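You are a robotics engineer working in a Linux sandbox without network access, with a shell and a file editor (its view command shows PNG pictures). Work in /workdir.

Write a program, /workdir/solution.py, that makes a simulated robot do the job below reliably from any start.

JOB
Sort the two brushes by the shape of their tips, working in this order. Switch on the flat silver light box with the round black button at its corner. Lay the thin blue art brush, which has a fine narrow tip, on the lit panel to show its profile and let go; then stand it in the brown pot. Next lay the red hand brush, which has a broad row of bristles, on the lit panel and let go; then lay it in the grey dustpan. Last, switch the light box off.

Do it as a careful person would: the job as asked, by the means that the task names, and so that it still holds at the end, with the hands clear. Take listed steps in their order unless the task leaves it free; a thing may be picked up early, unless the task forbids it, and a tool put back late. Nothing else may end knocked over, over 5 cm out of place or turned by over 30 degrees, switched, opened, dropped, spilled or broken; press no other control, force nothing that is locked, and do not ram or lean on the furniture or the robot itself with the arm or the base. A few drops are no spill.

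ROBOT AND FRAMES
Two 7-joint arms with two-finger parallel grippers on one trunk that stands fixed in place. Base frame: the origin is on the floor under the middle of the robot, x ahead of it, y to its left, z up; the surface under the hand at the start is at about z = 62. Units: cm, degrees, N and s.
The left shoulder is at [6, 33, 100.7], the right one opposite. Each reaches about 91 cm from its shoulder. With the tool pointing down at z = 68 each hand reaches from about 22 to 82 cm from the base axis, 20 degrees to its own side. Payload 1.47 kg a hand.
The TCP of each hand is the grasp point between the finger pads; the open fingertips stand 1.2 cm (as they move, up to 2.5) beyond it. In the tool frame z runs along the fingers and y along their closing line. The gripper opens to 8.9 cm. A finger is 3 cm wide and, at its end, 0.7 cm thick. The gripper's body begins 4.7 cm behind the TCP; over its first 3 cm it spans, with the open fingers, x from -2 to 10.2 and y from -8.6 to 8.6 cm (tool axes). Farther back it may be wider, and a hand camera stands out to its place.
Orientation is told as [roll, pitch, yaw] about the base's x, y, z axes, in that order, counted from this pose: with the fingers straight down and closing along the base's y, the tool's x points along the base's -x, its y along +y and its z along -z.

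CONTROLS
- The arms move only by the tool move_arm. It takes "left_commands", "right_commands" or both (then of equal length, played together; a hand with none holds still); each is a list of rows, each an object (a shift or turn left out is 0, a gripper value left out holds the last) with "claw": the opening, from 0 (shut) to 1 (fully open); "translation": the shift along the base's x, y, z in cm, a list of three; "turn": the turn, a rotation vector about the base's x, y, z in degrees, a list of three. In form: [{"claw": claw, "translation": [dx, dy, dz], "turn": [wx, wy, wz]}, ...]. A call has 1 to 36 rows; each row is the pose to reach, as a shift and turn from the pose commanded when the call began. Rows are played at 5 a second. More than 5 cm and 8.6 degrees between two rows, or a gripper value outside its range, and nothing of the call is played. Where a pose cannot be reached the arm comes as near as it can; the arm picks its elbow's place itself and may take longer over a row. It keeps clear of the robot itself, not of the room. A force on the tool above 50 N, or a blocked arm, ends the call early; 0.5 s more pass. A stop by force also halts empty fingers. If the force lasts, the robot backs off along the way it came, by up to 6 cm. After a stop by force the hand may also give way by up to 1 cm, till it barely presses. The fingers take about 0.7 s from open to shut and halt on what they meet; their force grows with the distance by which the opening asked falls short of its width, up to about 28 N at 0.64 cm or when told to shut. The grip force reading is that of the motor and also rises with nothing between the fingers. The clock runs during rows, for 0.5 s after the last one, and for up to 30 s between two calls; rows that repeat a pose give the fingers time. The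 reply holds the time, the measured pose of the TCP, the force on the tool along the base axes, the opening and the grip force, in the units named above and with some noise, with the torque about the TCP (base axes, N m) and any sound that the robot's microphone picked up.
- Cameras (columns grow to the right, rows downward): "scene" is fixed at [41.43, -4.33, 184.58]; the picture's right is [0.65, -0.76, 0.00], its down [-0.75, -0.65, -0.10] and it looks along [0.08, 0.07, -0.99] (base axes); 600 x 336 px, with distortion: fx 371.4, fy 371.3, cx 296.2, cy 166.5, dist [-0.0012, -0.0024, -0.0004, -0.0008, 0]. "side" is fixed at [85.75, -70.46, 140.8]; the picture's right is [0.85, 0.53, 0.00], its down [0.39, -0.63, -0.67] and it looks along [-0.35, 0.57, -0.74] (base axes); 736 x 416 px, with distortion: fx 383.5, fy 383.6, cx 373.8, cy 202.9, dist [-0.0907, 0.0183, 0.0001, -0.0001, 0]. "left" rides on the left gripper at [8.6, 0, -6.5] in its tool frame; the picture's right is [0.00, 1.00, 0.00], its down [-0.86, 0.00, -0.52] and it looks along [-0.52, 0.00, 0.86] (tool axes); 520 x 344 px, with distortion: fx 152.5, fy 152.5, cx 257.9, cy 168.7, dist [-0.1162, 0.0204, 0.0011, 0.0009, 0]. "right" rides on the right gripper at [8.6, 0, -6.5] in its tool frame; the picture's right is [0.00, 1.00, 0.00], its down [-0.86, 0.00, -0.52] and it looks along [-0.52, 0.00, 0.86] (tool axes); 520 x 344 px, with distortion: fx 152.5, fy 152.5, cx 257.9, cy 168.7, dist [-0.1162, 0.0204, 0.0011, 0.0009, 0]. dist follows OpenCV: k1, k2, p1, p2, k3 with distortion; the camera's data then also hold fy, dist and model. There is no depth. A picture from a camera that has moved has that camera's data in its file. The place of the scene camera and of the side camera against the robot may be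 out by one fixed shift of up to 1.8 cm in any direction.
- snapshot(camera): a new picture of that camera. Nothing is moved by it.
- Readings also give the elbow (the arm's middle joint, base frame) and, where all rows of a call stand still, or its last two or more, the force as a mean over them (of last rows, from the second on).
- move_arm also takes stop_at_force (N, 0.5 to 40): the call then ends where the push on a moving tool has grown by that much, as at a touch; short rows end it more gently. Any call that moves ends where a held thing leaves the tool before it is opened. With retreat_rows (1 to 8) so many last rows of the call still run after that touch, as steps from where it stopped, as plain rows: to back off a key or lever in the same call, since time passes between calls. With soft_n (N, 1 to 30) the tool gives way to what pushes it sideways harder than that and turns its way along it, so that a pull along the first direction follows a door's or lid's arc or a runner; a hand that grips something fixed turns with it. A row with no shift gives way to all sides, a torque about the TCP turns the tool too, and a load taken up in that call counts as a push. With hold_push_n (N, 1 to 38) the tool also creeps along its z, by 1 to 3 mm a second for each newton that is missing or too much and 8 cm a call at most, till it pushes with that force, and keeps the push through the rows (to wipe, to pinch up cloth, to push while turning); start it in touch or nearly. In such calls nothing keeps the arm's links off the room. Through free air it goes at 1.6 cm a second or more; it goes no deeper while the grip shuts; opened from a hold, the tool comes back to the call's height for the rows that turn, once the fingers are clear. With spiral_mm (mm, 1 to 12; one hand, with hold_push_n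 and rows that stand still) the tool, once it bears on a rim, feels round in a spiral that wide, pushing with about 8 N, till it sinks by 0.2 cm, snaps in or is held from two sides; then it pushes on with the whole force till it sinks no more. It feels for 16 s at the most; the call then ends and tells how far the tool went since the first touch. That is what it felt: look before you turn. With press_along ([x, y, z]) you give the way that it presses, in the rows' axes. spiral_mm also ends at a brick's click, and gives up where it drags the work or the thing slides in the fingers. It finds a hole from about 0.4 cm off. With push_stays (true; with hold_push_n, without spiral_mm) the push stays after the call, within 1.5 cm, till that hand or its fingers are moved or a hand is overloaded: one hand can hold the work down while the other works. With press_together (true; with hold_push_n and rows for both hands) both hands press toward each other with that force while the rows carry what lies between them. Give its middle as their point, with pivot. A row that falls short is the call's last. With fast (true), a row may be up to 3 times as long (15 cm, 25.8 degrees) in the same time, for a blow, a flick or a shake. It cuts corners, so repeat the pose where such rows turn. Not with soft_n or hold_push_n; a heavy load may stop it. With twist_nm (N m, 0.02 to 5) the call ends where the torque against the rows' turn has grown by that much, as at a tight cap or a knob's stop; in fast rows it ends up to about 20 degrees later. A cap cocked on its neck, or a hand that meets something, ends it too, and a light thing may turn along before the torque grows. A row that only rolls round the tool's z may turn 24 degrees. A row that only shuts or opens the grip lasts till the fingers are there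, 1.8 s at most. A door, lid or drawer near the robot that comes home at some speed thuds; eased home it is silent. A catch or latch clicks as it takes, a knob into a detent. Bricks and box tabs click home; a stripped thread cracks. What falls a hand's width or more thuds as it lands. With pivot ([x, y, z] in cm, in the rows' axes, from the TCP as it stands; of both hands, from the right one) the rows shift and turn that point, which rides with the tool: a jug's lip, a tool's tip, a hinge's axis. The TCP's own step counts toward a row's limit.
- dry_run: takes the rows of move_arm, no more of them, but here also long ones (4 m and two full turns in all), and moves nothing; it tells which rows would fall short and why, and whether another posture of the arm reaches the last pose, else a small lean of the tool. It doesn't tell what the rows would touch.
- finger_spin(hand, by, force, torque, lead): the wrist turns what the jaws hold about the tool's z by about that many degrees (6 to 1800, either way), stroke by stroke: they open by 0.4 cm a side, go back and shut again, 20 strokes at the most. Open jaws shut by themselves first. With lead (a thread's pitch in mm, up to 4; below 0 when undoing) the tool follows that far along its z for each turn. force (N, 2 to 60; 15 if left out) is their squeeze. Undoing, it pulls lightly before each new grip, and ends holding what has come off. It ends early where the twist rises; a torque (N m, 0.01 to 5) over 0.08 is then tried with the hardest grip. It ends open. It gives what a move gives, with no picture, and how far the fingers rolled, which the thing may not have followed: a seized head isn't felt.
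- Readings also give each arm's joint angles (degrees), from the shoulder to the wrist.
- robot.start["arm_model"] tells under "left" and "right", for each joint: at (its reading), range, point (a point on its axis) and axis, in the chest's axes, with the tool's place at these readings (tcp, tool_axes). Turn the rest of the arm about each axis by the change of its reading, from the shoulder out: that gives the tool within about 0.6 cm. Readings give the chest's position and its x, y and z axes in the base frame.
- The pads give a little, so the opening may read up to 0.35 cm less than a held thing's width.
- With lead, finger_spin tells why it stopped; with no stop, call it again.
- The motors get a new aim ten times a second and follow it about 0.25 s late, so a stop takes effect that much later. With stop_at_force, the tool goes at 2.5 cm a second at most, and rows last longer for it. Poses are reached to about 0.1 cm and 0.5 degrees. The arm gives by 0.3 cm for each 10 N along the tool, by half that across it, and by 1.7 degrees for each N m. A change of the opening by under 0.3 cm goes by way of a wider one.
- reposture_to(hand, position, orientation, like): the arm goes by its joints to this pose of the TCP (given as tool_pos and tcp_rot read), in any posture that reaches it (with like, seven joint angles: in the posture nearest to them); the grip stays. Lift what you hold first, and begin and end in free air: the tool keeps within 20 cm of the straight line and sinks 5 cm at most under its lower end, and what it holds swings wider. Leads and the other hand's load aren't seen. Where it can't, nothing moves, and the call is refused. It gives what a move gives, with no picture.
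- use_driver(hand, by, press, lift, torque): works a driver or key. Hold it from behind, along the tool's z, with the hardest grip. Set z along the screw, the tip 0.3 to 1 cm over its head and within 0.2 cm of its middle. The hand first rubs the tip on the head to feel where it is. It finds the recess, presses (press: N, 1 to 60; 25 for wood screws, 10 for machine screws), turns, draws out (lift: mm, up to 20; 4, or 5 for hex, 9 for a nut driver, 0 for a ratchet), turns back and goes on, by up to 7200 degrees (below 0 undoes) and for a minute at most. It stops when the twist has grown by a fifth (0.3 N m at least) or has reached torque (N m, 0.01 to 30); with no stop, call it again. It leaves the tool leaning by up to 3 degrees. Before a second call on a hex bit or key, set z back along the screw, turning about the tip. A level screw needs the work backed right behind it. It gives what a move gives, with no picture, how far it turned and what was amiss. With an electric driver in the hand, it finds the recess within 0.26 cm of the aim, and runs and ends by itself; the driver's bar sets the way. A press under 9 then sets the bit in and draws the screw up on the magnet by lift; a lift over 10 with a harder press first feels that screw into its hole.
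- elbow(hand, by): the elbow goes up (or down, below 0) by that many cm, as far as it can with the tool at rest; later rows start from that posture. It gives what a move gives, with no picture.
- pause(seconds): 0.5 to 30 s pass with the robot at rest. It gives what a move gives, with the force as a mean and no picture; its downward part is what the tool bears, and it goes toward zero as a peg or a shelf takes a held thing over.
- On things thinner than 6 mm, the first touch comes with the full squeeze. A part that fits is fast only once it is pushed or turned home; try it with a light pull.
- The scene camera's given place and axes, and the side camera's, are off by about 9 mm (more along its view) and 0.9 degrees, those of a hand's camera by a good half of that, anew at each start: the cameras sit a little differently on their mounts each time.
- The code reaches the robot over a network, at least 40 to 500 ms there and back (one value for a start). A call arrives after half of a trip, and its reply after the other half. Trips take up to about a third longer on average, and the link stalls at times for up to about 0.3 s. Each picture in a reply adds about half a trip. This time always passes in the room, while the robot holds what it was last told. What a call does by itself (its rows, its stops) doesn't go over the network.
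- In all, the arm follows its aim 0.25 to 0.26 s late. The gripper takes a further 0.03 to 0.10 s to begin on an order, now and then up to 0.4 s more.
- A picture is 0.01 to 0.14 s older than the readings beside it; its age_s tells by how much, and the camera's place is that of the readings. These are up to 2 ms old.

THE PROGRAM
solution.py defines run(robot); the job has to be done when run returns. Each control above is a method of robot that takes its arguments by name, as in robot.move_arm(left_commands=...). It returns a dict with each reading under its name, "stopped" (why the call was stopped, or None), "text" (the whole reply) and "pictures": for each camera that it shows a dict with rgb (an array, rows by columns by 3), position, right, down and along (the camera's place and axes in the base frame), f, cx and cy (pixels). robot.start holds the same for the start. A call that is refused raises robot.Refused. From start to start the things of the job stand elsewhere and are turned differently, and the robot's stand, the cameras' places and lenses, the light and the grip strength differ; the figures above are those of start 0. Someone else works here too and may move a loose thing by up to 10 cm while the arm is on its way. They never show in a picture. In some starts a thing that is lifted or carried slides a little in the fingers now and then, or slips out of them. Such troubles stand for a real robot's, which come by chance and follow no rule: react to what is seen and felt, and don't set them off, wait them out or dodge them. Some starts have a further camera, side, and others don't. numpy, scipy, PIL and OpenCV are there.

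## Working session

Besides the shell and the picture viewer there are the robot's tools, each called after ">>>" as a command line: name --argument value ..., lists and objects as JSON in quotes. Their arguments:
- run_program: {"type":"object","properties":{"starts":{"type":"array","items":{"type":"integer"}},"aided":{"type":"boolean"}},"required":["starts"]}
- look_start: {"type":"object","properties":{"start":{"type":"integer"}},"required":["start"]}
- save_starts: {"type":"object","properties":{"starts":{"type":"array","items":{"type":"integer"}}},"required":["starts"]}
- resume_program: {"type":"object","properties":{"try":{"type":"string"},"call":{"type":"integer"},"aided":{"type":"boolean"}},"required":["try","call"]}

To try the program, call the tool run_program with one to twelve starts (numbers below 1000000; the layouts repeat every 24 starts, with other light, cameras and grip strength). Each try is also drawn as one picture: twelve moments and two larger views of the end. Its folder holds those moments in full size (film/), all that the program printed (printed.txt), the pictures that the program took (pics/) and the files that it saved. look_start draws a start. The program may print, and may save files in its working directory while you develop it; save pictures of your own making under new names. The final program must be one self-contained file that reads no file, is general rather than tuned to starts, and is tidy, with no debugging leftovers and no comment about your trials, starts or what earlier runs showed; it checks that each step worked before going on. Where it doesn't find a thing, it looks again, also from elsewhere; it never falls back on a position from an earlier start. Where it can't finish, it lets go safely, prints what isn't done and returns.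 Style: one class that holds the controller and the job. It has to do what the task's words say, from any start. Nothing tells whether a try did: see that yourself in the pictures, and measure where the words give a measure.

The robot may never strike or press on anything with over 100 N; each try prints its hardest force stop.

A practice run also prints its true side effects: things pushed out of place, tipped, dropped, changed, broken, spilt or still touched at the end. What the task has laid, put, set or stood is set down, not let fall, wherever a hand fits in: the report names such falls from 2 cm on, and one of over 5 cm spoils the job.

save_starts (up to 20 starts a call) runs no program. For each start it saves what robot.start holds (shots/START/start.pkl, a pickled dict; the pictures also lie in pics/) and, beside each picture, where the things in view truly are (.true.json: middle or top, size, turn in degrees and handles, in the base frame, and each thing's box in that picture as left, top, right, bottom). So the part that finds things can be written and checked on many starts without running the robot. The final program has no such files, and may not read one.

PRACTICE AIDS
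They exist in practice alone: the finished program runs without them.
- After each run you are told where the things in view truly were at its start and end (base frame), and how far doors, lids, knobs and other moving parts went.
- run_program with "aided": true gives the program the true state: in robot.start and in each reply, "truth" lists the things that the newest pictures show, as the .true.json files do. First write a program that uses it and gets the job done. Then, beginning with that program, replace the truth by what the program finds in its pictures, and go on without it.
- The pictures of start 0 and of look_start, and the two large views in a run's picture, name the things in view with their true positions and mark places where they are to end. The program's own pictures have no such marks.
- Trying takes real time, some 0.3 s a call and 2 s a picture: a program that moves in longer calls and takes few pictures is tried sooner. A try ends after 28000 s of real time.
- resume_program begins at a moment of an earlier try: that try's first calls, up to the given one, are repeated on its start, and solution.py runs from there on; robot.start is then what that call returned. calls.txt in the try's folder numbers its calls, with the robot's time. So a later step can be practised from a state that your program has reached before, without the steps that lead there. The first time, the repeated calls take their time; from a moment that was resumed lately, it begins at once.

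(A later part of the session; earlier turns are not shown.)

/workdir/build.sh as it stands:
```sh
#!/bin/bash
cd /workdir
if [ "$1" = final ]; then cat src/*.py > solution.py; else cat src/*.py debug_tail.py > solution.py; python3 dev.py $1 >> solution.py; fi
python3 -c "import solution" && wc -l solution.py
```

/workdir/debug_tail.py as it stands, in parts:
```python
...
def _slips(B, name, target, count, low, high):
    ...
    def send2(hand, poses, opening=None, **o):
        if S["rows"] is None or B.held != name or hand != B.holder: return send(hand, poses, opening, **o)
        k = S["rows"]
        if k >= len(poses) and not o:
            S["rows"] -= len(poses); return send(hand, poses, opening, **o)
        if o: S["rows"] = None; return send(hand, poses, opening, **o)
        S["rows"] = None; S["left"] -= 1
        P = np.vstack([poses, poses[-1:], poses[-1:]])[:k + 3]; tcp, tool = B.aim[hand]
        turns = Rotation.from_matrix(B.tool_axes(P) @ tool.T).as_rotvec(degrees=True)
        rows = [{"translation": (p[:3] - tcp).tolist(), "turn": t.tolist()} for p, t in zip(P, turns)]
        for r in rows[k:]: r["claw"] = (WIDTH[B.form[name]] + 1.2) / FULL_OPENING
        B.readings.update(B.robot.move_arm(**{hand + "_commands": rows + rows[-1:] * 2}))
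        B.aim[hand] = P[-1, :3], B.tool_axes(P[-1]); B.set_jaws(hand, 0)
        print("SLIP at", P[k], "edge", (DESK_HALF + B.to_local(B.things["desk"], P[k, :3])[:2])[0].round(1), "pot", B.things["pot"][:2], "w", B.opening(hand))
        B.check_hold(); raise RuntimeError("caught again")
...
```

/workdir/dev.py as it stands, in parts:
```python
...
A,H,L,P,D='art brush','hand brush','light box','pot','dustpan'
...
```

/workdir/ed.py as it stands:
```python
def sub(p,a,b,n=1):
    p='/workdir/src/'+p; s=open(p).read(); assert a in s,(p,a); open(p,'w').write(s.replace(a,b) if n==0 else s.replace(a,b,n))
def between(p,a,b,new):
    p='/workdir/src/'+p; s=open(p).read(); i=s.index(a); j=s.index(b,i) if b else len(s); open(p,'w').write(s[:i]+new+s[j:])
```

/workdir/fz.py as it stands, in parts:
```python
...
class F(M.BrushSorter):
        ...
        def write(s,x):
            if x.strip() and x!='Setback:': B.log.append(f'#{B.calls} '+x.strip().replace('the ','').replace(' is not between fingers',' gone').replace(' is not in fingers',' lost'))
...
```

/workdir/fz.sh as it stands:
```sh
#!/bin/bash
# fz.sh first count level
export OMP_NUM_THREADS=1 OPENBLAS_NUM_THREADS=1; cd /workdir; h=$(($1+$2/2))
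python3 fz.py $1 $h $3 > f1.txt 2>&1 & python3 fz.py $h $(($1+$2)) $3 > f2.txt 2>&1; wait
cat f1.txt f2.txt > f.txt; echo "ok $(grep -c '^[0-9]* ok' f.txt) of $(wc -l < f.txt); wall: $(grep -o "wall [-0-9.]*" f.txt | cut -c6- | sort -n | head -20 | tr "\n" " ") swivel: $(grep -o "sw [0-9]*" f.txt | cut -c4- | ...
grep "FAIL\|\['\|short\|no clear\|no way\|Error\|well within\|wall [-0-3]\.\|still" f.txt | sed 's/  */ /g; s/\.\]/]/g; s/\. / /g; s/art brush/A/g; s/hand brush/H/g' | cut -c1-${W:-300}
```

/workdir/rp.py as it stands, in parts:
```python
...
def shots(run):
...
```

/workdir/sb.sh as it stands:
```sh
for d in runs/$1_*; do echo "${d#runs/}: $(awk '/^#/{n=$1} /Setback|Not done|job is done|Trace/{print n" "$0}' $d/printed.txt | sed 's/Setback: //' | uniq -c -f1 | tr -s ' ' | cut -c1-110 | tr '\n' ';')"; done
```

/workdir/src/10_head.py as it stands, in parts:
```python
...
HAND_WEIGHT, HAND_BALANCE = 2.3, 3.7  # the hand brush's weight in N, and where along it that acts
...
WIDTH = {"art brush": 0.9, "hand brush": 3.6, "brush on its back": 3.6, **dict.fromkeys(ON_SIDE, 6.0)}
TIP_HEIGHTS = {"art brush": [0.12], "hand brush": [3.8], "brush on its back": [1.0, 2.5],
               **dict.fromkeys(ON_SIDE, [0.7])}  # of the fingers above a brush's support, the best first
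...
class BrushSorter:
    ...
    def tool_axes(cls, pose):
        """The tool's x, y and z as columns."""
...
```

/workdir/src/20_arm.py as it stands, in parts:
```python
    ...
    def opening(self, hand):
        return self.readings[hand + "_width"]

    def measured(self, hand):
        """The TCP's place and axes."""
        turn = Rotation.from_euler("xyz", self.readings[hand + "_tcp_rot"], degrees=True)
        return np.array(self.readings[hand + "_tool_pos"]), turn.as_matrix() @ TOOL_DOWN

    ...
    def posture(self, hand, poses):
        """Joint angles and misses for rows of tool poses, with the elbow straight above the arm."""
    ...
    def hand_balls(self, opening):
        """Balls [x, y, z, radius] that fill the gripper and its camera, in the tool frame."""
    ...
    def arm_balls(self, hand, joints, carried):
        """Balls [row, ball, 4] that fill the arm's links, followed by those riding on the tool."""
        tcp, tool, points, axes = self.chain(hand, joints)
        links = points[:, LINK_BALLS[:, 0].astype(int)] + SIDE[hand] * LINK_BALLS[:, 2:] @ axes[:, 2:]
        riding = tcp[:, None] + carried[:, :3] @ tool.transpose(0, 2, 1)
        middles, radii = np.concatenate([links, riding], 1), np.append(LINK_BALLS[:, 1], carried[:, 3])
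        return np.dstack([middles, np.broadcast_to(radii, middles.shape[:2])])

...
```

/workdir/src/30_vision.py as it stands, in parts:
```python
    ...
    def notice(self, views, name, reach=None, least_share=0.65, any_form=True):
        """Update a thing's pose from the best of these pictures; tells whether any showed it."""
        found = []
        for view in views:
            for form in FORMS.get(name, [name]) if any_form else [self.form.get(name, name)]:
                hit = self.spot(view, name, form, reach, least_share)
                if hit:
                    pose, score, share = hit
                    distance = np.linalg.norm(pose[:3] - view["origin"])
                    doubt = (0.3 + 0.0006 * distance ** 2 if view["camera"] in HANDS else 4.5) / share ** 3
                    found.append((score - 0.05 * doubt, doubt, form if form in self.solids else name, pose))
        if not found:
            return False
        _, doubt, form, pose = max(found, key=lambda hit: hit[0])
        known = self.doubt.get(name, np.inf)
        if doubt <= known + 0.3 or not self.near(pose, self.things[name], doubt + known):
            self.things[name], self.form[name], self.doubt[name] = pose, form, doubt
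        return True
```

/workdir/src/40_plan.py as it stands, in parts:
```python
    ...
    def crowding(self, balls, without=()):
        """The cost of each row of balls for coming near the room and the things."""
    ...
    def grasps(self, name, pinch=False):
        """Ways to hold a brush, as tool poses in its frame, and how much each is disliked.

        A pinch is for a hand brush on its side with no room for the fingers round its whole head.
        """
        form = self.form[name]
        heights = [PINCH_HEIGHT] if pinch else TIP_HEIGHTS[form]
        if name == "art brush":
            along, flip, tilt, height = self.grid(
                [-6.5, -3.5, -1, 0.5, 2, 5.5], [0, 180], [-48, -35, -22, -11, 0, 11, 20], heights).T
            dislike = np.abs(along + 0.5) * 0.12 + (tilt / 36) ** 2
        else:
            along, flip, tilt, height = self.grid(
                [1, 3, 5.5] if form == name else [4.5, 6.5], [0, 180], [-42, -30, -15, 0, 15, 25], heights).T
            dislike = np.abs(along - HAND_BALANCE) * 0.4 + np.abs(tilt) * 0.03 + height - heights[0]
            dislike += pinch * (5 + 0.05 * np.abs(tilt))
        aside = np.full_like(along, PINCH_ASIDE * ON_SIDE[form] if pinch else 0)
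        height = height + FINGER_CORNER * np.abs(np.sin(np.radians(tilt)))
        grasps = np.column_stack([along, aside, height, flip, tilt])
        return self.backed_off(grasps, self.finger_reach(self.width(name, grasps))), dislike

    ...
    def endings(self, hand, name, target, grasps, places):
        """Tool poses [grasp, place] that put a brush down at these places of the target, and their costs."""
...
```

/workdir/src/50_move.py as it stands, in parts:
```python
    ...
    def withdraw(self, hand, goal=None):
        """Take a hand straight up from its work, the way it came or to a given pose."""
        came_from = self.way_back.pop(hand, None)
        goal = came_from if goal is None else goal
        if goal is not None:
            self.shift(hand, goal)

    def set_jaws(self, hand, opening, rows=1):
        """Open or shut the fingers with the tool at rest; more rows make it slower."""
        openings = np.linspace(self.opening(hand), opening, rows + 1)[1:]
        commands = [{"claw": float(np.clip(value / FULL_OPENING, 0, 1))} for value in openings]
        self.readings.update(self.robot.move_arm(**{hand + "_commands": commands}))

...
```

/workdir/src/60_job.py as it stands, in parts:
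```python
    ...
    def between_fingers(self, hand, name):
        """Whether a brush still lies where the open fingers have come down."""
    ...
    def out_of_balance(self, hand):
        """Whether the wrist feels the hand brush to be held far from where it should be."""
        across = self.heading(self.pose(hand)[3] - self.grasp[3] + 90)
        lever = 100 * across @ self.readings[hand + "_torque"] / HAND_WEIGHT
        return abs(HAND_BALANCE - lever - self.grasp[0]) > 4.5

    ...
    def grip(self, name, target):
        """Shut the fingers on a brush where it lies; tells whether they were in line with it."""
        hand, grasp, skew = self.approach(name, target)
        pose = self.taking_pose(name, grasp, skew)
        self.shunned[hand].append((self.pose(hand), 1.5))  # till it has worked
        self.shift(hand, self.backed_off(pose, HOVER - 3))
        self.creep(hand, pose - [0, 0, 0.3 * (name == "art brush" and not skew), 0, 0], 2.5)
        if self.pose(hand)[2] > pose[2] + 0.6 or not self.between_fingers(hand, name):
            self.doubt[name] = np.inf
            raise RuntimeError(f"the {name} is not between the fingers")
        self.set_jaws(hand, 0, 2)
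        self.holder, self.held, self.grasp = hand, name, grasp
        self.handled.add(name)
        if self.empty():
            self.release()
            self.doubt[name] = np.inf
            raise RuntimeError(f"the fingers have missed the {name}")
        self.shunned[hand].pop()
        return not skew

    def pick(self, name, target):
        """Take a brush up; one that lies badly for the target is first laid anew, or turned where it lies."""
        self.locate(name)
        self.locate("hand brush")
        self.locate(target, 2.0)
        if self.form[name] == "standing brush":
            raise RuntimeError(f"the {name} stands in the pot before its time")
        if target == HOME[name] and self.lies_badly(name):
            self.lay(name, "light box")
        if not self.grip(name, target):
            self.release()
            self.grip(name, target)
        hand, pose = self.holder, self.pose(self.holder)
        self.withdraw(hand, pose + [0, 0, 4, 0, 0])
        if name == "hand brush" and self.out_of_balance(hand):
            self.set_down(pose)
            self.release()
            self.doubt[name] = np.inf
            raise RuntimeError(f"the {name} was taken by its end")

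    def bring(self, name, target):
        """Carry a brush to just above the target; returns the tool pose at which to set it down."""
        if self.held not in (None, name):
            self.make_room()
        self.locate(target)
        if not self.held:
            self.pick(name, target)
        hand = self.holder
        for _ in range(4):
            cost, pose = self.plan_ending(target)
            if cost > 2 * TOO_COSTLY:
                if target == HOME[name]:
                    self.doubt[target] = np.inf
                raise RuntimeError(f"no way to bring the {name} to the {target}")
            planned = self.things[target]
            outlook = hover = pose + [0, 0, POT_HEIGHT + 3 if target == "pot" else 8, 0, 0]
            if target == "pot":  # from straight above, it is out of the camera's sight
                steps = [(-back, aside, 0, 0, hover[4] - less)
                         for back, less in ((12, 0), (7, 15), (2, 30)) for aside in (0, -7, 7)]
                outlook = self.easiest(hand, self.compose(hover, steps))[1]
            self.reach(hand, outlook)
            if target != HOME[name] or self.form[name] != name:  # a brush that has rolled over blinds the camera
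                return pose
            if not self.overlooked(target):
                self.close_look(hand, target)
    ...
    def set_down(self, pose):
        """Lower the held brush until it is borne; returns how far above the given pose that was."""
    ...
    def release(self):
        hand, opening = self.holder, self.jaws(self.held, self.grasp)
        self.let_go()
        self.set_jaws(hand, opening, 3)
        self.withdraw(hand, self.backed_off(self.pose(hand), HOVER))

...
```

```bash
cd /workdir; cat > t44.py <<'EOF'
from rp import *
for e in shots('048_start32'):
    if e['call']==115:
        B,v,p=e['make']()
        B.holder,B.held='right','hand brush'; B.grasp=np.array([3.9,0,3.7,180,-15.])
        print(B.things,B.form)
        places,fit=B.places('hand brush','light box'); print(places[:3],fit[:5],len(fit))
        ends,c=B.endings('right','hand brush','light box',B.grasp[None],places); print(c.min(), c.max())
        i=c[0].argmin(); q,m=B.posture('right',ends[0,i][None]); print(ends[0,i],q,m)
        balls=B.arm_balls('right',q,B.hand_balls(6.3))
        for n in B.things: print(n,B.crowding(balls,[k for k in B.things if k!=n]))
EOF
python3 t44.py
```

```text
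{'robot': array([0., 0., 0., 0.]), 'light box': array([77.6,  9.8, 62. , -0. ]), 'desk': array([77.3,  7.3, 62. ,  0. ]), 'pot': array([59.6, 37. , 62. ,  0. ]), 'dustpan': array([ 71.8, -27.1,  62. , 185.7]), 'hand brush': array([ 59. , -28.5,  62. , 304.5]), 'art brush': array([ 59.3,  37.3,  62. , 148.8]), 'lamp': array([74.7, 33.5, 99.1,  0. ])} {'light box': 'light box', 'pot': 'pot', 'dustpan': 'dustpan', 'hand brush': 'brush on its back', 'art brush': 'standing brush'}
[[ 72.6   6.8  64.2 255. ]
 [ 70.6   6.8  64.2 270. ]
 [ 78.6   3.8  64.2 225. ]] [ 6.2  9.2 12.4 14.  14. ] 70
589.8109210547399 729.0509728908117
[ 73.6  10.6  67.9 255.  -15. ] [[ 30.1  96.7   0.    7.7  10.7  64.7 -48.3]] [4.4]
robot [0.]
light box [0.1]
desk [0.]
pot [0.]
dustpan [0.]
hand brush [0.]
art brush [0.]
lamp [0.]
```

```bash
cd /workdir; cat > e.py <<'EOF'
from ed import *
sub('10_head.py','"brush on its back": [1.0, 2.5]','"brush on its back": [0.6, 2.5]')
sub('60_job.py','''        if self.pose(hand)[2] > pose[2] + 0.6 or not self.between_fingers(hand, name):
''','''        slack = 0.6 if self.form[name] == name else 1.8  # a brush that has rolled over may lie propped up
        if self.pose(hand)[2] > pose[2] + slack or not self.between_fingers(hand, name):
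''')
sub('60_job.py','''        hand, pose = self.holder, self.pose(self.holder)
        self.withdraw(hand, pose + [0, 0, 4, 0, 0])
        if name == "hand brush" and self.out_of_balance(hand):
            self.set_down(pose)
            self.release()
            self.doubt[name] = np.inf
            raise RuntimeError(f"the {name} was taken by its end")
''','''        hand = self.holder
        pose, width = self.pose(hand), self.opening(hand)
        self.withdraw(hand, pose + [0, 0, 4, 0, 0])
        if name == "hand brush" and (self.out_of_balance(hand) or self.opening(hand) < width - 0.8):
            self.set_down(pose)
            self.release()
            self.shunned[hand].append((self.pose(hand), 1.5))
            self.doubt[name] = np.inf
            raise RuntimeError(f"the {name} hangs badly in the fingers")
''')
sub('30_vision.py','''                    found.append((score - 0.05 * doubt,''','''                    score += 0.08 * (form == self.form.get(name) != name)  # one half rolled over fits two forms
                    found.append((score - 0.05 * doubt,''')
EOF
PYTHONPATH=. python3 e.py; awk 'length>120' src/*.py; ./build.sh slips2
```

```text
1615 solution.py
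```

>>> run_program --starts '[20,32,28,19,8,44,4,43,56,0,11,15]' --aided true

```text
start 20: the program ran to its end; ended at 287 s after 114 calls; force stops 0; side effects: none; picture: runs/049_start20/film.png
truly, at the start (base frame, cm): light box power button middle [58.0, -16.5, 64.2], slid to -0.0 (shut 0.0, open 0.2); art brush middle [43.0, 15.0, 62.5], turned -90.0 degrees; light box top top [72.9, 0.0, 64.2], turned -90.0 degrees; brush water pot middle [54.1, 36.9, 66.2], turned 6.0 degrees; hand brush middle [49.7, -1.3, 65.9], turned -102.0 degrees; dustpan middle [55.1, -41.4, 65.2], turned -8.0 degrees; paper blending stump middle [66.0, 33.0, 62.7], turned -90.0 degrees; light box middle [72.0, 0.0, 63.1], turned -90.0 degrees; desk lamp middle [80.5, 30.0, 84.8], turned -65.0 degrees
truly, at the end (base frame, cm): light box power button middle [58.0, -16.5, 64.2], slid to -0.0 (shut 0.0, open 0.2); art brush middle [56.1, 40.0, 71.8], turned 58.0 degrees; light box top top [72.9, 0.0, 64.2], turned -90.0 degrees; brush water pot middle [54.1, 36.9, 66.2], turned 6.0 degrees; hand brush middle [60.7, -38.0, 66.3], turned -118.0 degrees; dustpan middle [55.1, -41.4, 65.2], turned -8.0 degrees
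truly, parts that move: light box power button slides from 0 (shut) to 2 (open) mm: -0 at the start, -0 to 1.4 on the way, -0 at the end; top plan chest drawer slides from 0 (shut) to 613 (open) mm: 0 at the start, 0 to 0 on the way, 0 at the end; second plan chest drawer slides from 0 (shut) to 613 (open) mm: 0 at the start, 0 to 0 on the way, 0 at the end; third plan chest drawer slides from 0 (shut) to 613 (open) mm: 0 at the start, 0 to 0 on the way, 0 at the end; desk lamp switch slides from 0 (shut) to 2 (open) mm: -0 at the start, -0 to -0 on the way, -0 at the end

start 32: the program ran to its end; ended at 436 s after 167 calls; force stops 0; side effects: none; picture: runs/049_start32/film.png
truly, at the start (base frame, cm): light box power button middle [63.0, -6.5, 64.2], slid to -0.0 (shut 0.0, open 0.2); art brush middle [48.5, 20.3, 62.5], turned -52.0 degrees; light box top top [77.9, 10.0, 64.2], turned -90.0 degrees; brush water pot middle [59.4, 37.4, 66.2], turned -174.0 degrees; hand brush middle [48.1, -6.8, 65.9], turned -92.0 degrees; dustpan middle [71.5, -26.9, 65.2], turned -174.0 degrees; light box middle [77.0, 10.0, 63.1], turned -90.0 degrees
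truly, at the end (base frame, cm): light box power button middle [63.0, -6.5, 64.2], slid to -0.0 (shut 0.0, open 0.2); art brush middle [62.2, 39.8, 71.9], turned 39.0 degrees; light box top top [77.9, 10.0, 64.2], turned -90.0 degrees; brush water pot middle [59.4, 37.4, 66.2], turned -174.0 degrees; hand brush middle [63.1, -24.8, 64.2], turned -55.0 degrees; dustpan middle [71.5, -27.1, 65.2], turned -175.0 degrees; fixative sprayer middle [21.0, -63.0, 91.2], turned 60.0 degrees; cotton rag middle [43.5, -66.4, 80.3], its own corners [[31.5, -55.3, 80.3], [32.0, -76.9, 80.4], [53.9, -76.6, 80.3], [53.5, -55.1, 80.5]], 100% lying open
truly, parts that move: light box power button slides from 0 (shut) to 2 (open) mm: -0 at the start, -0 to 1.3 on the way, -0 at the end; top plan chest drawer slides from 0 (shut) to 613 (open) mm: 0 at the start, 0 to 0 on the way, 0 at the end; second plan chest drawer slides from 0 (shut) to 613 (open) mm: 0 at the start, 0 to 0 on the way, 0 at the end; third plan chest drawer slides from 0 (shut) to 613 (open) mm: 0 at the start, 0 to 0 on the way, 0 at the end; desk lamp switch slides from 0 (shut) to 2 (open) mm: -0 at the start, -0 to -0 on the way, -0 at the end

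start 28: the program ran to its end; ended at 283 s after 106 calls; force stops 0; side effects: none; picture: runs/049_start28/film.png
truly, at the start (base frame, cm): light box power button middle [63.0, -11.5, 64.2], slid to -0.0 (shut 0.0, open 0.2); art brush middle [47.8, 23.1, 62.5], turned -43.0 degrees; light box top top [77.9, 5.0, 64.2], turned -90.0 degrees; brush water pot middle [53.7, 37.9, 66.2], turned -107.0 degrees; hand brush middle [51.0, -1.9, 65.9], turned -90.0 degrees; dustpan middle [57.0, -34.6, 65.2], turned 16.0 degrees; paper blending stump middle [71.0, 38.0, 62.7], turned -90.0 degrees
truly, at the end (base frame, cm): light box power button middle [63.0, -11.5, 64.2], slid to -0.0 (shut 0.0, open 0.2); art brush middle [53.9, 41.6, 71.9], turned 91.0 degrees; light box top top [77.9, 5.0, 64.2], turned -90.0 degrees; brush water pot middle [53.7, 37.9, 66.2], turned -107.0 degrees; hand brush middle [66.0, -36.4, 64.2], turned 136.0 degrees; dustpan middle [57.0, -34.6, 65.2], turned 16.0 degrees
truly, parts that move: light box power button slides from 0 (shut) to 2 (open) mm: -0 at the start, -0 to 1.4 on the way, -0 at the end; top plan chest drawer slides from 0 (shut) to 613 (open) mm: 0 at the start, 0 to 0 on the way, 0 at the end; second plan chest drawer slides from 0 (shut) to 613 (open) mm: 0 at the start, 0 to 0 on the way, 0 at the end; third plan chest drawer slides from 0 (shut) to 613 (open) mm: 0 at the start, 0 to 0 on the way, 0 at the end; desk lamp switch slides from 0 (shut) to 2 (open) mm: -0 at the start, -0 to -0 on the way, -0 at the end

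start 19: the program ran to its end; ended at 373 s after 128 calls; force stops 0; side effects: none; picture: runs/049_start19/film.png
truly, at the start (base frame, cm): light box power button middle [58.0, -11.5, 64.2], slid to -0.0 (shut 0.0, open 0.2); art brush middle [38.4, 9.2, 62.5], turned -85.0 degrees; light box top top [72.9, 5.0, 64.2], turned -90.0 degrees; brush water pot middle [52.1, 45.0, 66.2], turned 29.0 degrees; hand brush middle [46.0, -1.9, 65.9], turned -90.0 degrees; dustpan middle [78.8, -34.6, 65.2], turned 166.0 degrees; light box middle [72.0, 5.0, 63.1], turned -90.0 degrees; paper blending stump middle [66.0, 38.0, 62.7], turned -90.0 degrees; desk lamp middle [80.5, 35.0, 84.8], turned -65.0 degrees; top plan chest drawer middle [65.5, 2.0, 53.2], slid to 0.0 (shut 0.0, open 61.3)
truly, at the end (base frame, cm): light box power button middle [58.0, -11.5, 64.2], slid to -0.0 (shut 0.0, open 0.2); art brush middle [53.2, 48.5, 71.9], turned 72.0 degrees; light box top top [72.9, 5.0, 64.2], turned -90.0 degrees; brush water pot middle [52.1, 45.0, 66.2], turned 29.0 degrees; hand brush middle [73.8, -28.2, 66.3], turned -83.0 degrees; dustpan middle [78.8, -34.4, 65.2], turned 166.0 degrees
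truly, parts that move: light box power button slides from 0 (shut) to 2 (open) mm: -0 at the start, -0 to 1.4 on the way, -0 at the end; top plan chest drawer slides from 0 (shut) to 613 (open) mm: 0 at the start, 0 to 0 on the way, 0 at the end; second plan chest drawer slides from 0 (shut) to 613 (open) mm: 0 at the start, 0 to 0 on the way, 0 at the end; third plan chest drawer slides from 0 (shut) to 613 (open) mm: 0 at the start, 0 to 0 on the way, 0 at the end; desk lamp switch slides from 0 (shut) to 2 (open) mm: -0 at the start, -0 to -0 on the way, -0 at the end

start 8: the program ran to its end; ended at 323 s after 121 calls; force stops 0; side effects: none; picture: runs/049_start8/film.png
truly, at the start (base frame, cm): art brush middle [48.5, 20.3, 62.5], turned -52.0 degrees; light box top top [77.9, 10.0, 64.2], turned -90.0 degrees; brush water pot middle [59.4, 37.4, 66.2], turned -174.0 degrees; hand brush middle [48.1, -6.8, 65.9], turned -92.0 degrees; dustpan middle [71.5, -26.9, 65.2], turned -174.0 degrees
truly, at the end (base frame, cm): art brush middle [61.8, 40.2, 72.0], turned 63.0 degrees; light box top top [77.9, 10.0, 64.2], turned -90.0 degrees; brush water pot middle [59.4, 37.4, 66.2], turned -174.0 degrees; hand brush middle [62.8, -25.7, 65.6], turned -44.0 degrees; dustpan middle [71.5, -26.9, 65.2], turned -174.0 degrees; fixative sprayer trigger middle [19.5, -65.7, 98.0], turned to -0.0 degrees (shut 0.0, open 20.0); fixative sprayer middle [21.0, -63.0, 91.2], turned 60.0 degrees; cotton rag middle [43.5, -66.4, 80.3], its own corners [[31.5, -55.3, 80.3], [32.0, -76.9, 80.4], [53.9, -76.6, 80.3], [53.5, -55.1, 80.5]], 100% lying open
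truly, parts that move: top plan chest drawer slides from 0 (shut) to 613 (open) mm: 0 at the start, 0 to 0 on the way, 0 at the end; second plan chest drawer slides from 0 (shut) to 613 (open) mm: 0 at the start, 0 to 0 on the way, 0 at the end; light box power button slides from 0 (shut) to 2 (open) mm: -0 at the start, -0 to 1.4 on the way, -0 at the end; third plan chest drawer slides from 0 (shut) to 613 (open) mm: 0 at the start, 0 to 0 on the way, 0 at the end; fixative sprayer trigger turns from 0 (shut) to 20 (open) degrees: -0 at the start, -0 to -0 on the way, -0 at the end; desk lamp switch slides from 0 (shut) to 2 (open) mm: -0 at the start, -0 to -0 on the way, -0 at the end

start 44: the program ran to its end; ended at 269 s after 107 calls; force stops 0; side effects: none; picture: runs/049_start44/film.png
truly, at the start (base frame, cm): light box power button middle [58.0, -16.5, 64.2], slid to -0.0 (shut 0.0, open 0.2); art brush middle [43.0, 15.0, 62.5], turned -90.0 degrees; light box top top [72.9, 0.0, 64.2], turned -90.0 degrees; brush water pot middle [54.1, 36.9, 66.2], turned 6.0 degrees; hand brush middle [49.7, -1.3, 65.9], turned -102.0 degrees; dustpan middle [55.1, -41.4, 65.2], turned -8.0 degrees; light box middle [72.0, 0.0, 63.1], turned -90.0 degrees; desk lamp middle [80.5, 30.0, 84.8], turned -65.0 degrees; paper blending stump middle [66.0, 33.0, 62.7], turned -90.0 degrees
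truly, at the end (base frame, cm): light box power button middle [58.0, -16.5, 64.2], slid to -0.0 (shut 0.0, open 0.2); art brush middle [56.1, 40.0, 71.8], turned 57.0 degrees; light box top top [72.9, 0.0, 64.2], turned -90.0 degrees; brush water pot middle [54.1, 36.9, 66.2], turned 6.0 degrees; hand brush middle [64.4, -38.9, 64.2], turned -129.0 degrees; dustpan middle [54.9, -41.5, 65.2], turned -8.0 degrees
truly, parts that move: light box power button slides from 0 (shut) to 2 (open) mm: -0 at the start, -0 to 1.4 on the way, -0 at the end; top plan chest drawer slides from 0 (shut) to 613 (open) mm: 0 at the start, 0 to 0 on the way, 0 at the end; second plan chest drawer slides from 0 (shut) to 613 (open) mm: 0 at the start, 0 to 0 on the way, 0 at the end; third plan chest drawer slides from 0 (shut) to 613 (open) mm: 0 at the start, 0 to 0 on the way, 0 at the end; desk lamp switch slides from 0 (shut) to 2 (open) mm: -0 at the start, -0 to -0 on the way, -0 at the end; fourth plan chest drawer slides from 0 (shut) to 613 (open) mm: 0 at the start, 0 to 0 on the way, 0 at the end

start 4: the program ran to its end; ended at 378 s after 151 calls; force stops 0; side effects: none; picture: runs/049_start4/film.png
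truly, at the start (base frame, cm): art brush middle [47.8, 23.1, 62.5], turned -43.0 degrees; light box top top [77.9, 5.0, 64.2], turned -90.0 degrees; brush water pot middle [53.7, 37.9, 66.2], turned -107.0 degrees; hand brush middle [51.0, -1.9, 65.9], turned -90.0 degrees; dustpan middle [57.0, -34.6, 65.2], turned 16.0 degrees
truly, at the end (base frame, cm): art brush middle [52.9, 41.5, 71.9], turned 109.0 degrees; light box top top [77.9, 5.0, 64.2], turned -90.0 degrees; brush water pot middle [53.7, 37.9, 66.2], turned -107.0 degrees; hand brush middle [66.7, -35.2, 64.1], turned 148.0 degrees; dustpan middle [57.1, -34.7, 65.2], turned 16.0 degrees
truly, parts that move: top plan chest drawer slides from 0 (shut) to 613 (open) mm: 0 at the start, 0 to 0 on the way, 0 at the end; second plan chest drawer slides from 0 (shut) to 613 (open) mm: 0 at the start, 0 to 0 on the way, 0 at the end; light box power button slides from 0 (shut) to 2 (open) mm: -0 at the start, -0 to 1.4 on the way, -0 at the end; third plan chest drawer slides from 0 (shut) to 613 (open) mm: 0 at the start, 0 to 0 on the way, 0 at the end; desk lamp switch slides from 0 (shut) to 2 (open) mm: -0 at the start, -0 to -0 on the way, -0 at the end

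start 43: the program ran to its end; ended at 284 s after 114 calls; force stops 0; side effects: none; picture: runs/049_start43/film.png
truly, at the start (base frame, cm): light box power button middle [58.0, -11.5, 64.2], slid to -0.0 (shut 0.0, open 0.2); art brush middle [38.4, 9.2, 62.5], turned -85.0 degrees; light box top top [72.9, 5.0, 64.2], turned -90.0 degrees; brush water pot middle [52.1, 45.0, 66.2], turned 29.0 degrees; hand brush middle [46.0, -1.9, 65.9], turned -90.0 degrees; dustpan middle [78.8, -34.6, 65.2], turned 166.0 degrees; light box middle [72.0, 5.0, 63.1], turned -90.0 degrees; paper blending stump middle [66.0, 38.0, 62.7], turned -90.0 degrees
truly, at the end (base frame, cm): light box power button middle [58.0, -11.5, 64.2], slid to -0.0 (shut 0.0, open 0.2); art brush middle [52.7, 48.7, 71.8], turned 81.0 degrees; light box top top [72.9, 5.0, 64.2], turned -90.0 degrees; brush water pot middle [52.1, 45.0, 66.2], turned 29.0 degrees; hand brush middle [70.3, -35.9, 64.2], turned 45.0 degrees; dustpan middle [78.8, -34.6, 65.2], turned 166.0 degrees
truly, parts that move: light box power button slides from 0 (shut) to 2 (open) mm: -0 at the start, -0 to 1.4 on the way, -0 at the end; top plan chest drawer slides from 0 (shut) to 613 (open) mm: 0 at the start, 0 to 0 on the way, 0 at the end; second plan chest drawer slides from 0 (shut) to 613 (open) mm: 0 at the start, 0 to 0 on the way, 0 at the end; third plan chest drawer slides from 0 (shut) to 613 (open) mm: 0 at the start, 0 to 0 on the way, 0 at the end; fourth plan chest drawer slides from 0 (shut) to 613 (open) mm: 0 at the start, 0 to 0 on the way, 0 at the end; desk lamp switch slides from 0 (shut) to 2 (open) mm: -0 at the start, -0 to -0 on the way, -0 at the end

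start 56: the program ran to its end; ended at 361 s after 167 calls; force stops 0; side effects: none; picture: runs/049_start56/film.png
truly, at the start (base frame, cm): art brush middle [48.5, 20.3, 62.5], turned -52.0 degrees; light box top top [77.9, 10.0, 64.2], turned -90.0 degrees; brush water pot middle [59.4, 37.4, 66.2], turned -174.0 degrees; hand brush middle [48.1, -6.8, 65.9], turned -92.0 degrees; dustpan middle [71.5, -26.9, 65.2], turned -174.0 degrees
truly, at the end (base frame, cm): light box power button middle [63.0, -6.5, 64.2], slid to -0.0 (shut 0.0, open 0.2); art brush middle [61.4, 40.5, 71.8], turned 60.0 degrees; light box top top [77.9, 10.0, 64.2], turned -90.0 degrees; brush water pot middle [59.4, 37.4, 66.2], turned -174.0 degrees; hand brush middle [66.4, -1.9, 66.0], turned 58.0 degrees; dustpan middle [71.5, -26.9, 65.2], turned -174.0 degrees; light box middle [77.0, 10.0, 63.1], turned -90.0 degrees; top plan chest drawer middle [70.5, 7.0, 53.2], slid to 0.0 (shut 0.0, open 61.3); paper blending stump middle [71.0, 43.0, 62.7], turned -90.0 degrees
truly, parts that move: top plan chest drawer slides from 0 (shut) to 613 (open) mm: 0 at the start, 0 to 0 on the way, 0 at the end; second plan chest drawer slides from 0 (shut) to 613 (open) mm: 0 at the start, 0 to 0 on the way, 0 at the end; light box power button slides from 0 (shut) to 2 (open) mm: -0 at the start, -0 to 1.3 on the way, -0 at the end; third plan chest drawer slides from 0 (shut) to 613 (open) mm: 0 at the start, 0 to 0 on the way, 0 at the end; fixative sprayer trigger turns from 0 (shut) to 20 (open) degrees: -0 at the start, -0 to -0 on the way, -0 at the end; desk lamp switch slides from 0 (shut) to 2 (open) mm: -0 at the start, -0 to -0 on the way, -0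 at the end

start 0: the program ran to its end; ended at 298 s after 113 calls; force stops 0; side effects: none; picture: runs/049_start0/film.png
truly, at the start (base frame, cm): light box power button middle [53.0, -6.5, 64.2], slid to -0.0 (shut 0.0, open 0.2); art brush middle [46.4, 25.3, 62.5], turned 81.0 degrees; light box top top [67.9, 10.0, 64.2], turned -90.0 degrees; brush water pot middle [38.5, 52.8, 66.2], turned -123.0 degrees; hand brush middle [41.0, 3.1, 65.9], turned -90.0 degrees; dustpan middle [58.5, -30.3, 65.2], turned -13.0 degrees; light box middle [67.0, 10.0, 63.1], turned -90.0 degrees; paper blending stump middle [61.0, 43.0, 62.7], turned -90.0 degrees
truly, at the end (base frame, cm): light box power button middle [53.0, -6.5, 64.2], slid to -0.0 (shut 0.0, open 0.2); art brush middle [39.4, 56.4, 71.9], turned 79.0 degrees; light box top top [67.9, 10.0, 64.2], turned -90.0 degrees; brush water pot middle [38.5, 52.8, 66.2], turned -123.0 degrees; hand brush middle [66.4, -29.0, 64.2], turned -133.0 degrees; dustpan middle [58.4, -30.4, 65.2], turned -13.0 degrees
truly, parts that move: light box power button slides from 0 (shut) to 2 (open) mm: -0 at the start, -0 to 1.4 on the way, -0 at the end; top plan chest drawer slides from 0 (shut) to 613 (open) mm: 0 at the start, 0 to 0 on the way, 0 at the end; second plan chest drawer slides from 0 (shut) to 613 (open) mm: 0 at the start, 0 to 0 on the way, 0 at the end; third plan chest drawer slides from 0 (shut) to 613 (open) mm: 0 at the start, 0 to 0 on the way, 0 at the end; desk lamp switch slides from 0 (shut) to 2 (open) mm: -0 at the start, -0 to -0 on the way, -0 at the end

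start 11: the program ran to its end; ended at 331 s after 139 calls; force stops 0; side effects: none; picture: runs/049_start11/film.png
truly, at the start (base frame, cm): light box power button middle [58.0, -6.5, 64.2], slid to -0.0 (shut 0.0, open 0.2); art brush middle [51.7, 15.5, 62.5], turned 87.0 degrees; light box top top [72.9, 10.0, 64.2], turned -90.0 degrees; brush water pot middle [41.4, 53.3, 66.2], turned -18.0 degrees; hand brush middle [46.0, 3.1, 65.9], turned -90.0 degrees; dustpan middle [61.6, -30.8, 65.2], turned -3.0 degrees
truly, at the end (base frame, cm): light box power button middle [58.0, -6.5, 64.2], slid to -0.0 (shut 0.0, open 0.2); art brush middle [41.8, 57.0, 71.8], turned 86.0 degrees; light box top top [72.9, 10.0, 64.2], turned -90.0 degrees; brush water pot middle [41.4, 53.3, 66.2], turned -18.0 degrees; hand brush middle [70.1, -29.6, 64.2], turned -123.0 degrees; dustpan middle [61.4, -31.3, 65.2], turned -3.0 degrees
truly, parts that move: light box power button slides from 0 (shut) to 2 (open) mm: -0 at the start, -0 to 1.4 on the way, -0 at the end; top plan chest drawer slides from 0 (shut) to 613 (open) mm: 0 at the start, 0 to 0 on the way, 0 at the end; second plan chest drawer slides from 0 (shut) to 613 (open) mm: 0 at the start, 0 to 0 on the way, 0 at the end; third plan chest drawer slides from 0 (shut) to 613 (open) mm: 0 at the start, 0 to 0 on the way, 0 at the end; fourth plan chest drawer slides from 0 (shut) to 613 (open) mm: 0 at the start, 0 to 0 on the way, 0 at the end; desk lamp switch slides from 0 (shut) to 2 (open) mm: -0 at the start, -0 to -0 on the way, -0 at the end

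start 15: the program ran to its end; ended at 345 s after 126 calls; force stops 0; side effects: none; picture: runs/049_start15/film.png
truly, at the start (base frame, cm): light box power button middle [32.9, -49.1, 64.2], slid to -0.0 (shut 0.0, open 0.2); art brush middle [37.8, -15.8, 62.5], turned -129.0 degrees; light box top top [55.1, -48.0, 64.2], turned -135.0 degrees; brush water pot middle [69.9, -6.9, 66.2], turned 50.0 degrees; hand brush middle [31.2, -33.9, 65.9], turned -135.0 degrees; dustpan middle [33.4, -80.6, 65.2], turned -50.0 degrees; cotton rag middle [-23.3, -77.7, 80.3], its own corners [[-23.9, -61.4, 80.3], [-38.8, -77.0, 80.4], [-23.1, -92.3, 80.3], [-8.2, -76.8, 80.5]], 100% lying open
truly, at the end (base frame, cm): light box power button middle [32.9, -49.1, 64.2], slid to -0.0 (shut 0.0, open 0.2); art brush middle [73.4, -5.6, 71.8], turned 24.0 degrees; light box top top [55.1, -48.0, 64.2], turned -135.0 degrees; brush water pot middle [69.9, -6.9, 66.2], turned 50.0 degrees; hand brush middle [39.1, -86.6, 65.6], turned 179.0 degrees; dustpan middle [33.4, -80.6, 65.2], turned -50.0 degrees
truly, parts that move: light box power button slides from 0 (shut) to 2 (open) mm: -0 at the start, -0 to 1.5 on the way, -0 at the end; top plan chest drawer slides from 0 (shut) to 613 (open) mm: 0 at the start, 0 to 0 on the way, 0 at the end; second plan chest drawer slides from 0 (shut) to 613 (open) mm: 0 at the start, 0 to 0 on the way, 0 at the end; third plan chest drawer slides from 0 (shut) to 613 (open) mm: 0 at the start, 0 to 0 on the way, 0 at the end; desk lamp switch slides from 0 (shut) to 2 (open) mm: -0 at the start, -0 to -0 on the way, -0 at the end; fourth plan chest drawer slides from 0 (shut) to 613 (open) mm: 0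 at the start, 0 to 0 on the way, 0 at the end
```

```bash
cd /workdir; bash sb.sh 049; grep -v "snap\|pot:\|art brush:\|dustpan:" runs/049_start56/printed.txt | awk '/SLIP/{p=1} p' | cut -c1-165 | sed 's/ q\[.*\] / /' | head -64
```

```text
049_start0:  2 #63 the hand brush is not in the fingers; 1 #113 The job is done.;
049_start11:  4 #65 the hand brush is not in the fingers; 1 #139 The job is done.;
049_start15:  2 #62 the hand brush is not in the fingers; 1 #101 the hand brush is not between the fingers; 1 #126 The job is done.;
049_start19:  2 #74 the hand brush is not in the fingers; 1 #128 The job is done.;
049_start20:  2 #64 the hand brush is not in the fingers; 1 #114 The job is done.;
049_start28:  2 #60 the hand brush is not in the fingers; 1 #106 The job is done.;
049_start32:  1 #27 the art brush is not in the fingers; 1 #72 the hand brush is not in the fingers; 1 #89 the hand brush hangs badly in the fingers; 1 #98 the hand brush is not between the fingers; 2 #126 the hand brush is not in the fingers; 1 #159 the light box did not switch; 1 #167 The job is done.;
049_start4:  1 #40 the art brush is not between the fingers; 1 #81 the hand brush is not in the fingers; 1 #96 the light has gone out; 1 #126 the hand brush is not in the fingers; 1 #151 The job is done.;
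049_start43:  2 #59 the hand brush is not in the fingers; 1 #114 The job is done.;
049_start44:  2 #61 the hand brush is not in the fingers; 1 #107 The job is done.;
049_start56:  1 #25 the art brush is not between the fingers; 3 #72 the hand brush is not in the fingers; 28 #113 row 1 steps farther than a row can; nothing moved; 1 #167 Not done: lay the hand brush in the dustpan; switch the light box off;
049_start8:  1 #66 the hand brush is not in the fingers; 1 #82 the light has gone out; 1 #121 The job is done.;
SLIP at [  61.3    1.7   75.1 -277.    25. ] edge 18.0 pot [59.  37.1] w 0.0
Setback: the hand brush is not in the fingers
#73 move r t195 p[65.54, -4.07, 84.02] r[-0.3, -20.3, 90.3] F[0.0, -1.0, 0.3] w8.86 
   hand brush: True [ 49.8   5.   62.  283.7] brush on its right d1.1 sc [0, 0, (0.55, 0.79), (0.9, 1.0)] err [1.2 0.1] -0 tilt 90
   plan_grasp ['hand brush', 'light box'] -> (np.float64(11.97908036364979), 'left', array([  4.,   0.,   3., 180., -15.]), 0)  (2.7s)
#75 move r t205 p[59.63, -26.16, 96.76] r[-0.3, -10.0, -148.7] F[0.2, -0.5, 0.0] w8.86 
#76 move r t210 p[44.77, -33.18, 109.7] r[-0.4, -0.1, -28.3] F[0.0, 0.4, -0.4] w8.86 
#77 move l t214 p[49.91, 4.21, 76.73] r[0.0, 15.2, 103.6] F[0.3, -0.1, -0.3] w8.87 
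   hand brush: True [ 49.8   5.3  62.  284.2] brush on its right d0.7 sc [(0.58, 0.89), (0.67, 1.0), (0.66, 1.0), (1.0, 1.0)] err [1.2 0.4] 0 tilt 90
#79 move l t218 p[50.13, 3.72, 73.8] r[0.0, 15.2, 104.1] F[0.1, 0.9, -0.5] w8.87 
#80 move l t224 p[50.7, 1.44, 65.09] r[0.0, 15.2, 104.1] F[0.0, -0.1, -1.2] w8.87 
   between_fingers ['left', 'hand brush'] -> True  (0.0s)
#82 move l t226 p[50.77, 1.43, 65.12] r[0.2, 15.2, 104.2] F[0.0, 0.8, -0.2] w6.07 
#83 move l t228 p[50.74, 1.43, 69.12] r[0.1, 15.2, 104.1] F[-0.1, -0.1, -3.1] w6.07 
   out_of_balance ['left'] -> False  (0.0s)
   plan_ending ['light box'] -> (np.float64(11.202007794716357), array([ 71. ,  13.9,  67.2, 255. , -15. ]))  (0.9s)
#84 move l t235 p[71.03, 14.0, 75.23] r[-0.1, 15.3, -105.0] F[-0.3, 0.9, -2.4] w6.07 
#85 move l t240 p[70.95, 14.01, 67.7] r[-0.1, 15.1, -105.0] F[0.0, 0.3, -2.4] w6.07 stopped in row 19 (left hand): the force on the to
   set_down [] -> 0.4512177930809429  (0.0s)
#86 move l t242 p[70.97, 14.01, 67.74] r[-0.1, 15.2, -105.0] F[0.0, 0.2, -0.2] w8.86 
#87 move l t244 p[70.04, 10.88, 79.22] r[-0.1, 15.2, -105.1] F[-0.4, 0.8, -0.2] w8.86 
   hand brush: True [69.5 10.4 64.2 75.3] brush on its right d0.7 sc [0, 0, (0.67, 0.87), (0.96, 1.0)] err [-1.3  0.3] 0 tilt 90
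   panel_has_moved [] -> False  (0.0s)
   glow [] -> 2.0196738243103027  (0.0s)
   plan_grasp ['hand brush', 'dustpan'] -> (np.float64(9.311293801893036), 'right', array([  3.1,   0. ,   3.1, 180. , -42. ]), 0)  (0.5s)
   plan_grasp ['hand brush', 'light box'] -> (np.float64(10.880768544839714), 'left', array([ 4.,  0.,  3.,  0., 15.]), 0)  (1.4s)
   plan_grasp ['hand brush', 'dustpan'] -> (np.float64(9.311293801893036), 'right', array([  3.1,   0. ,   3.1, 180. , -42. ]), 0)  (0.4s)
#89 elbo l t250 p[70.06, 10.95, 79.31] r[0.1, 15.4, -104.8] F[0.0, 0.5, -1.1] w8.86 
#90 move l t255 p[62.04, 14.09, 94.42] r[0.0, 7.9, 141.5] F[0.1, 0.6, -0.3] w8.86 
#91 move l t260 p[45.07, 32.7, 109.54] r[0.1, 0.0, 27.6] F[0.2, 0.3, 0.2] w8.86 
#92 move r t265 p[68.03, 5.65, 76.33] r[-0.2, 42.0, -104.6] F[0.1, -0.5, 0.9] w8.86 
   hand brush: True [69.5 10.4 64.2 75.1] brush on its right d0.6 sc [0, 0, (0.68, 1.0), (0.99, 1.0)] err [-1.3  0.3] 0 tilt 90
#94 move r t269 p[68.55, 7.65, 74.14] r[-0.2, 42.0, -104.5] F[-0.5, 0.5, -0.6] w8.86 
#95 move r t274 p[70.08, 13.63, 67.36] r[-0.3, 41.8, -104.5] F[0.5, -0.3, -0.9] w8.86 
   between_fingers ['right', 'hand brush'] -> True  (0.0s)
#97 move r t276 p[70.08, 13.59, 67.43] r[-0.1, 41.9, -104.5] F[-0.9, -0.5, 3.1] w6.13 
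#98 move r t279 p[69.83, 13.62, 71.41] r[-0.2, 41.9, -104.5] F[-0.1, -0.8, 0.6] w0.0 stopped in row 7 (right hand): the held thing lef
Setback: the hand brush is not in the fingers
#99 move r t284 p[44.91, -33.33, 109.83] r[0.2, 0.0, -28.4] F[-0.7, -0.4, 0.5] w8.88 
#100 move l t288 p[58.44, 4.45, 83.86] r[0.0, -19.8, 30.0] F[-0.8, -0.8, -0.4] w8.86 
   hand brush: True [69.4  9.5 64.2 83.4] brush on its right d1.0 sc [0, 0, 0, (0.57, 1.0)] err [-1.4 -0.9] 1 tilt 90
   plan_grasp ['hand brush', 'dustpan'] -> (np.float64(12.295966487980984), 'right', array([  3.1,   0. ,   3.1, 180. , -42. ]), 0)  (0.4s)
   plan_grasp ['hand brush', 'light box'] -> (np.float64(11.070362134126391), 'left', array([ 4.,  0.,  3.,  0., 15.]), 0)  (1.4s)
   plan_grasp ['hand brush', 'dustpan'] -> (np.float64(12.295966487980984), 'right', array([  3.1,   0. ,   3.1, 180. , -42. ]), 0)  (0.5s)
#102 move l t297 p[45.04, 32.87, 109.54] r[0.0, -0.1, 27.7] F[-0.4, 0.2, 0.1] w8.86 
#103 move r t302 p[68.99, 4.48, 76.15] r[-0.1, 42.2, -96.5] F[-0.4, 0.0, -0.1] w8.88 
   hand brush: True [69.5 10.5 64.2 81.9] brush on its right d0.6 sc [0, 0, (0.68, 1.0), (0.97, 1.0)] err [-1.3  0.1] -0 tilt 90
#105 move r t306 p[69.1, 7.55, 73.98] r[0.1, 42.1, -98.3] F[-0.1, -0.2, -0.8] w8.88 
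#106 move r t311 p[70.05, 13.63, 67.33] r[0.0, 42.1, -98.3] F[0.0, 0.1, 0.4] w8.88 
   between_fingers ['right', 'hand brush'] -> True  (0.0s)
#108 move r t314 p[70.08, 13.6, 67.33] r[0.2, 42.2, -98.2] F[-1.7, -1.3, 1.8] w6.13 
#109 move r t316 p[70.05, 13.58, 71.19] r[0.0, 42.1, -98.3] F[0.6, 0.0, -1.8] w6.13 
   out_of_balance ['right'] -> False  (0.0s)
   plan_ending ['dustpan'] -> (np.float64(4.217544662241571), array([ 65. , -27.1,  65.4, 596.1, -42. ]))  (0.1s)
#110 move r t319 p[68.29, -0.81, 72.33] r[0.3, 42.2, -107.4] F[0.3, -0.2, -0.1] w0.0 stopped in row 9 (right hand): the held thing le
#111 move r t320 p[68.38, -0.85, 72.3] r[0.3, 42.3, -107.3] F[0.8, 0.7, 0.4] w0.0 
SLIP at [  65.1  -26.5   73.4 -123.5  -42. ] edge 21.9 pot [59.  37.1] w 0.0
Setback: the hand brush is not in the fingers
#112 elbo r t321 p[68.38, -0.86, 72.29] r[0.3, 42.3, -107.3] F[-1.0, 0.0, -0.8] w0.0 
#113 move_arm REFUSED row 1 steps farther than a row can; nothing moved
Setback: row 1 steps farther than a row can; nothing moved
#114 elbo r t322 p[68.38, -0.86, 72.29] r[0.3, 42.3, -107.3] F[0.8, 0.3, 0.3] w0.0 
#115 move_arm REFUSED row 1 steps farther than a row can; nothing moved
Setback: row 1 steps farther than a row can; nothing moved
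```

```bash
cd /workdir; cat > e.py <<'EOF'
from ed import *
sub('40_plan.py','''            dislike = np.abs(along - HAND_BALANCE) * 0.4 + np.abs(tilt) * 0.03 + height - heights[0]
            dislike += pinch * (5 + 0.05 * np.abs(tilt))
''','''            dislike = np.abs(along - HAND_BALANCE) * 0.4 + height - heights[0] + 5 * pinch
            dislike += np.abs(tilt) * (0.03 if form == name else 0.08)
''')
EOF
PYTHONPATH=. python3 e.py
python3 - <<'EOF'
s=open('/workdir/debug_tail.py').read()
s=s.replace("B.aim[hand] = P[-1, :3], B.tool_axes(P[-1]); B.set_jaws(hand, 0)","B.aim[hand] = B.measured(hand) if B.readings['stopped'] else (P[-1, :3], B.tool_axes(P[-1])); B.set_jaws(hand, 0)")
open('/workdir/debug_tail.py','w').write(s)
EOF
./build.sh slips2; (./fz.sh 0 48 2 > fz4.out 2>&1 &)
```

```text
1615 solution.py
```

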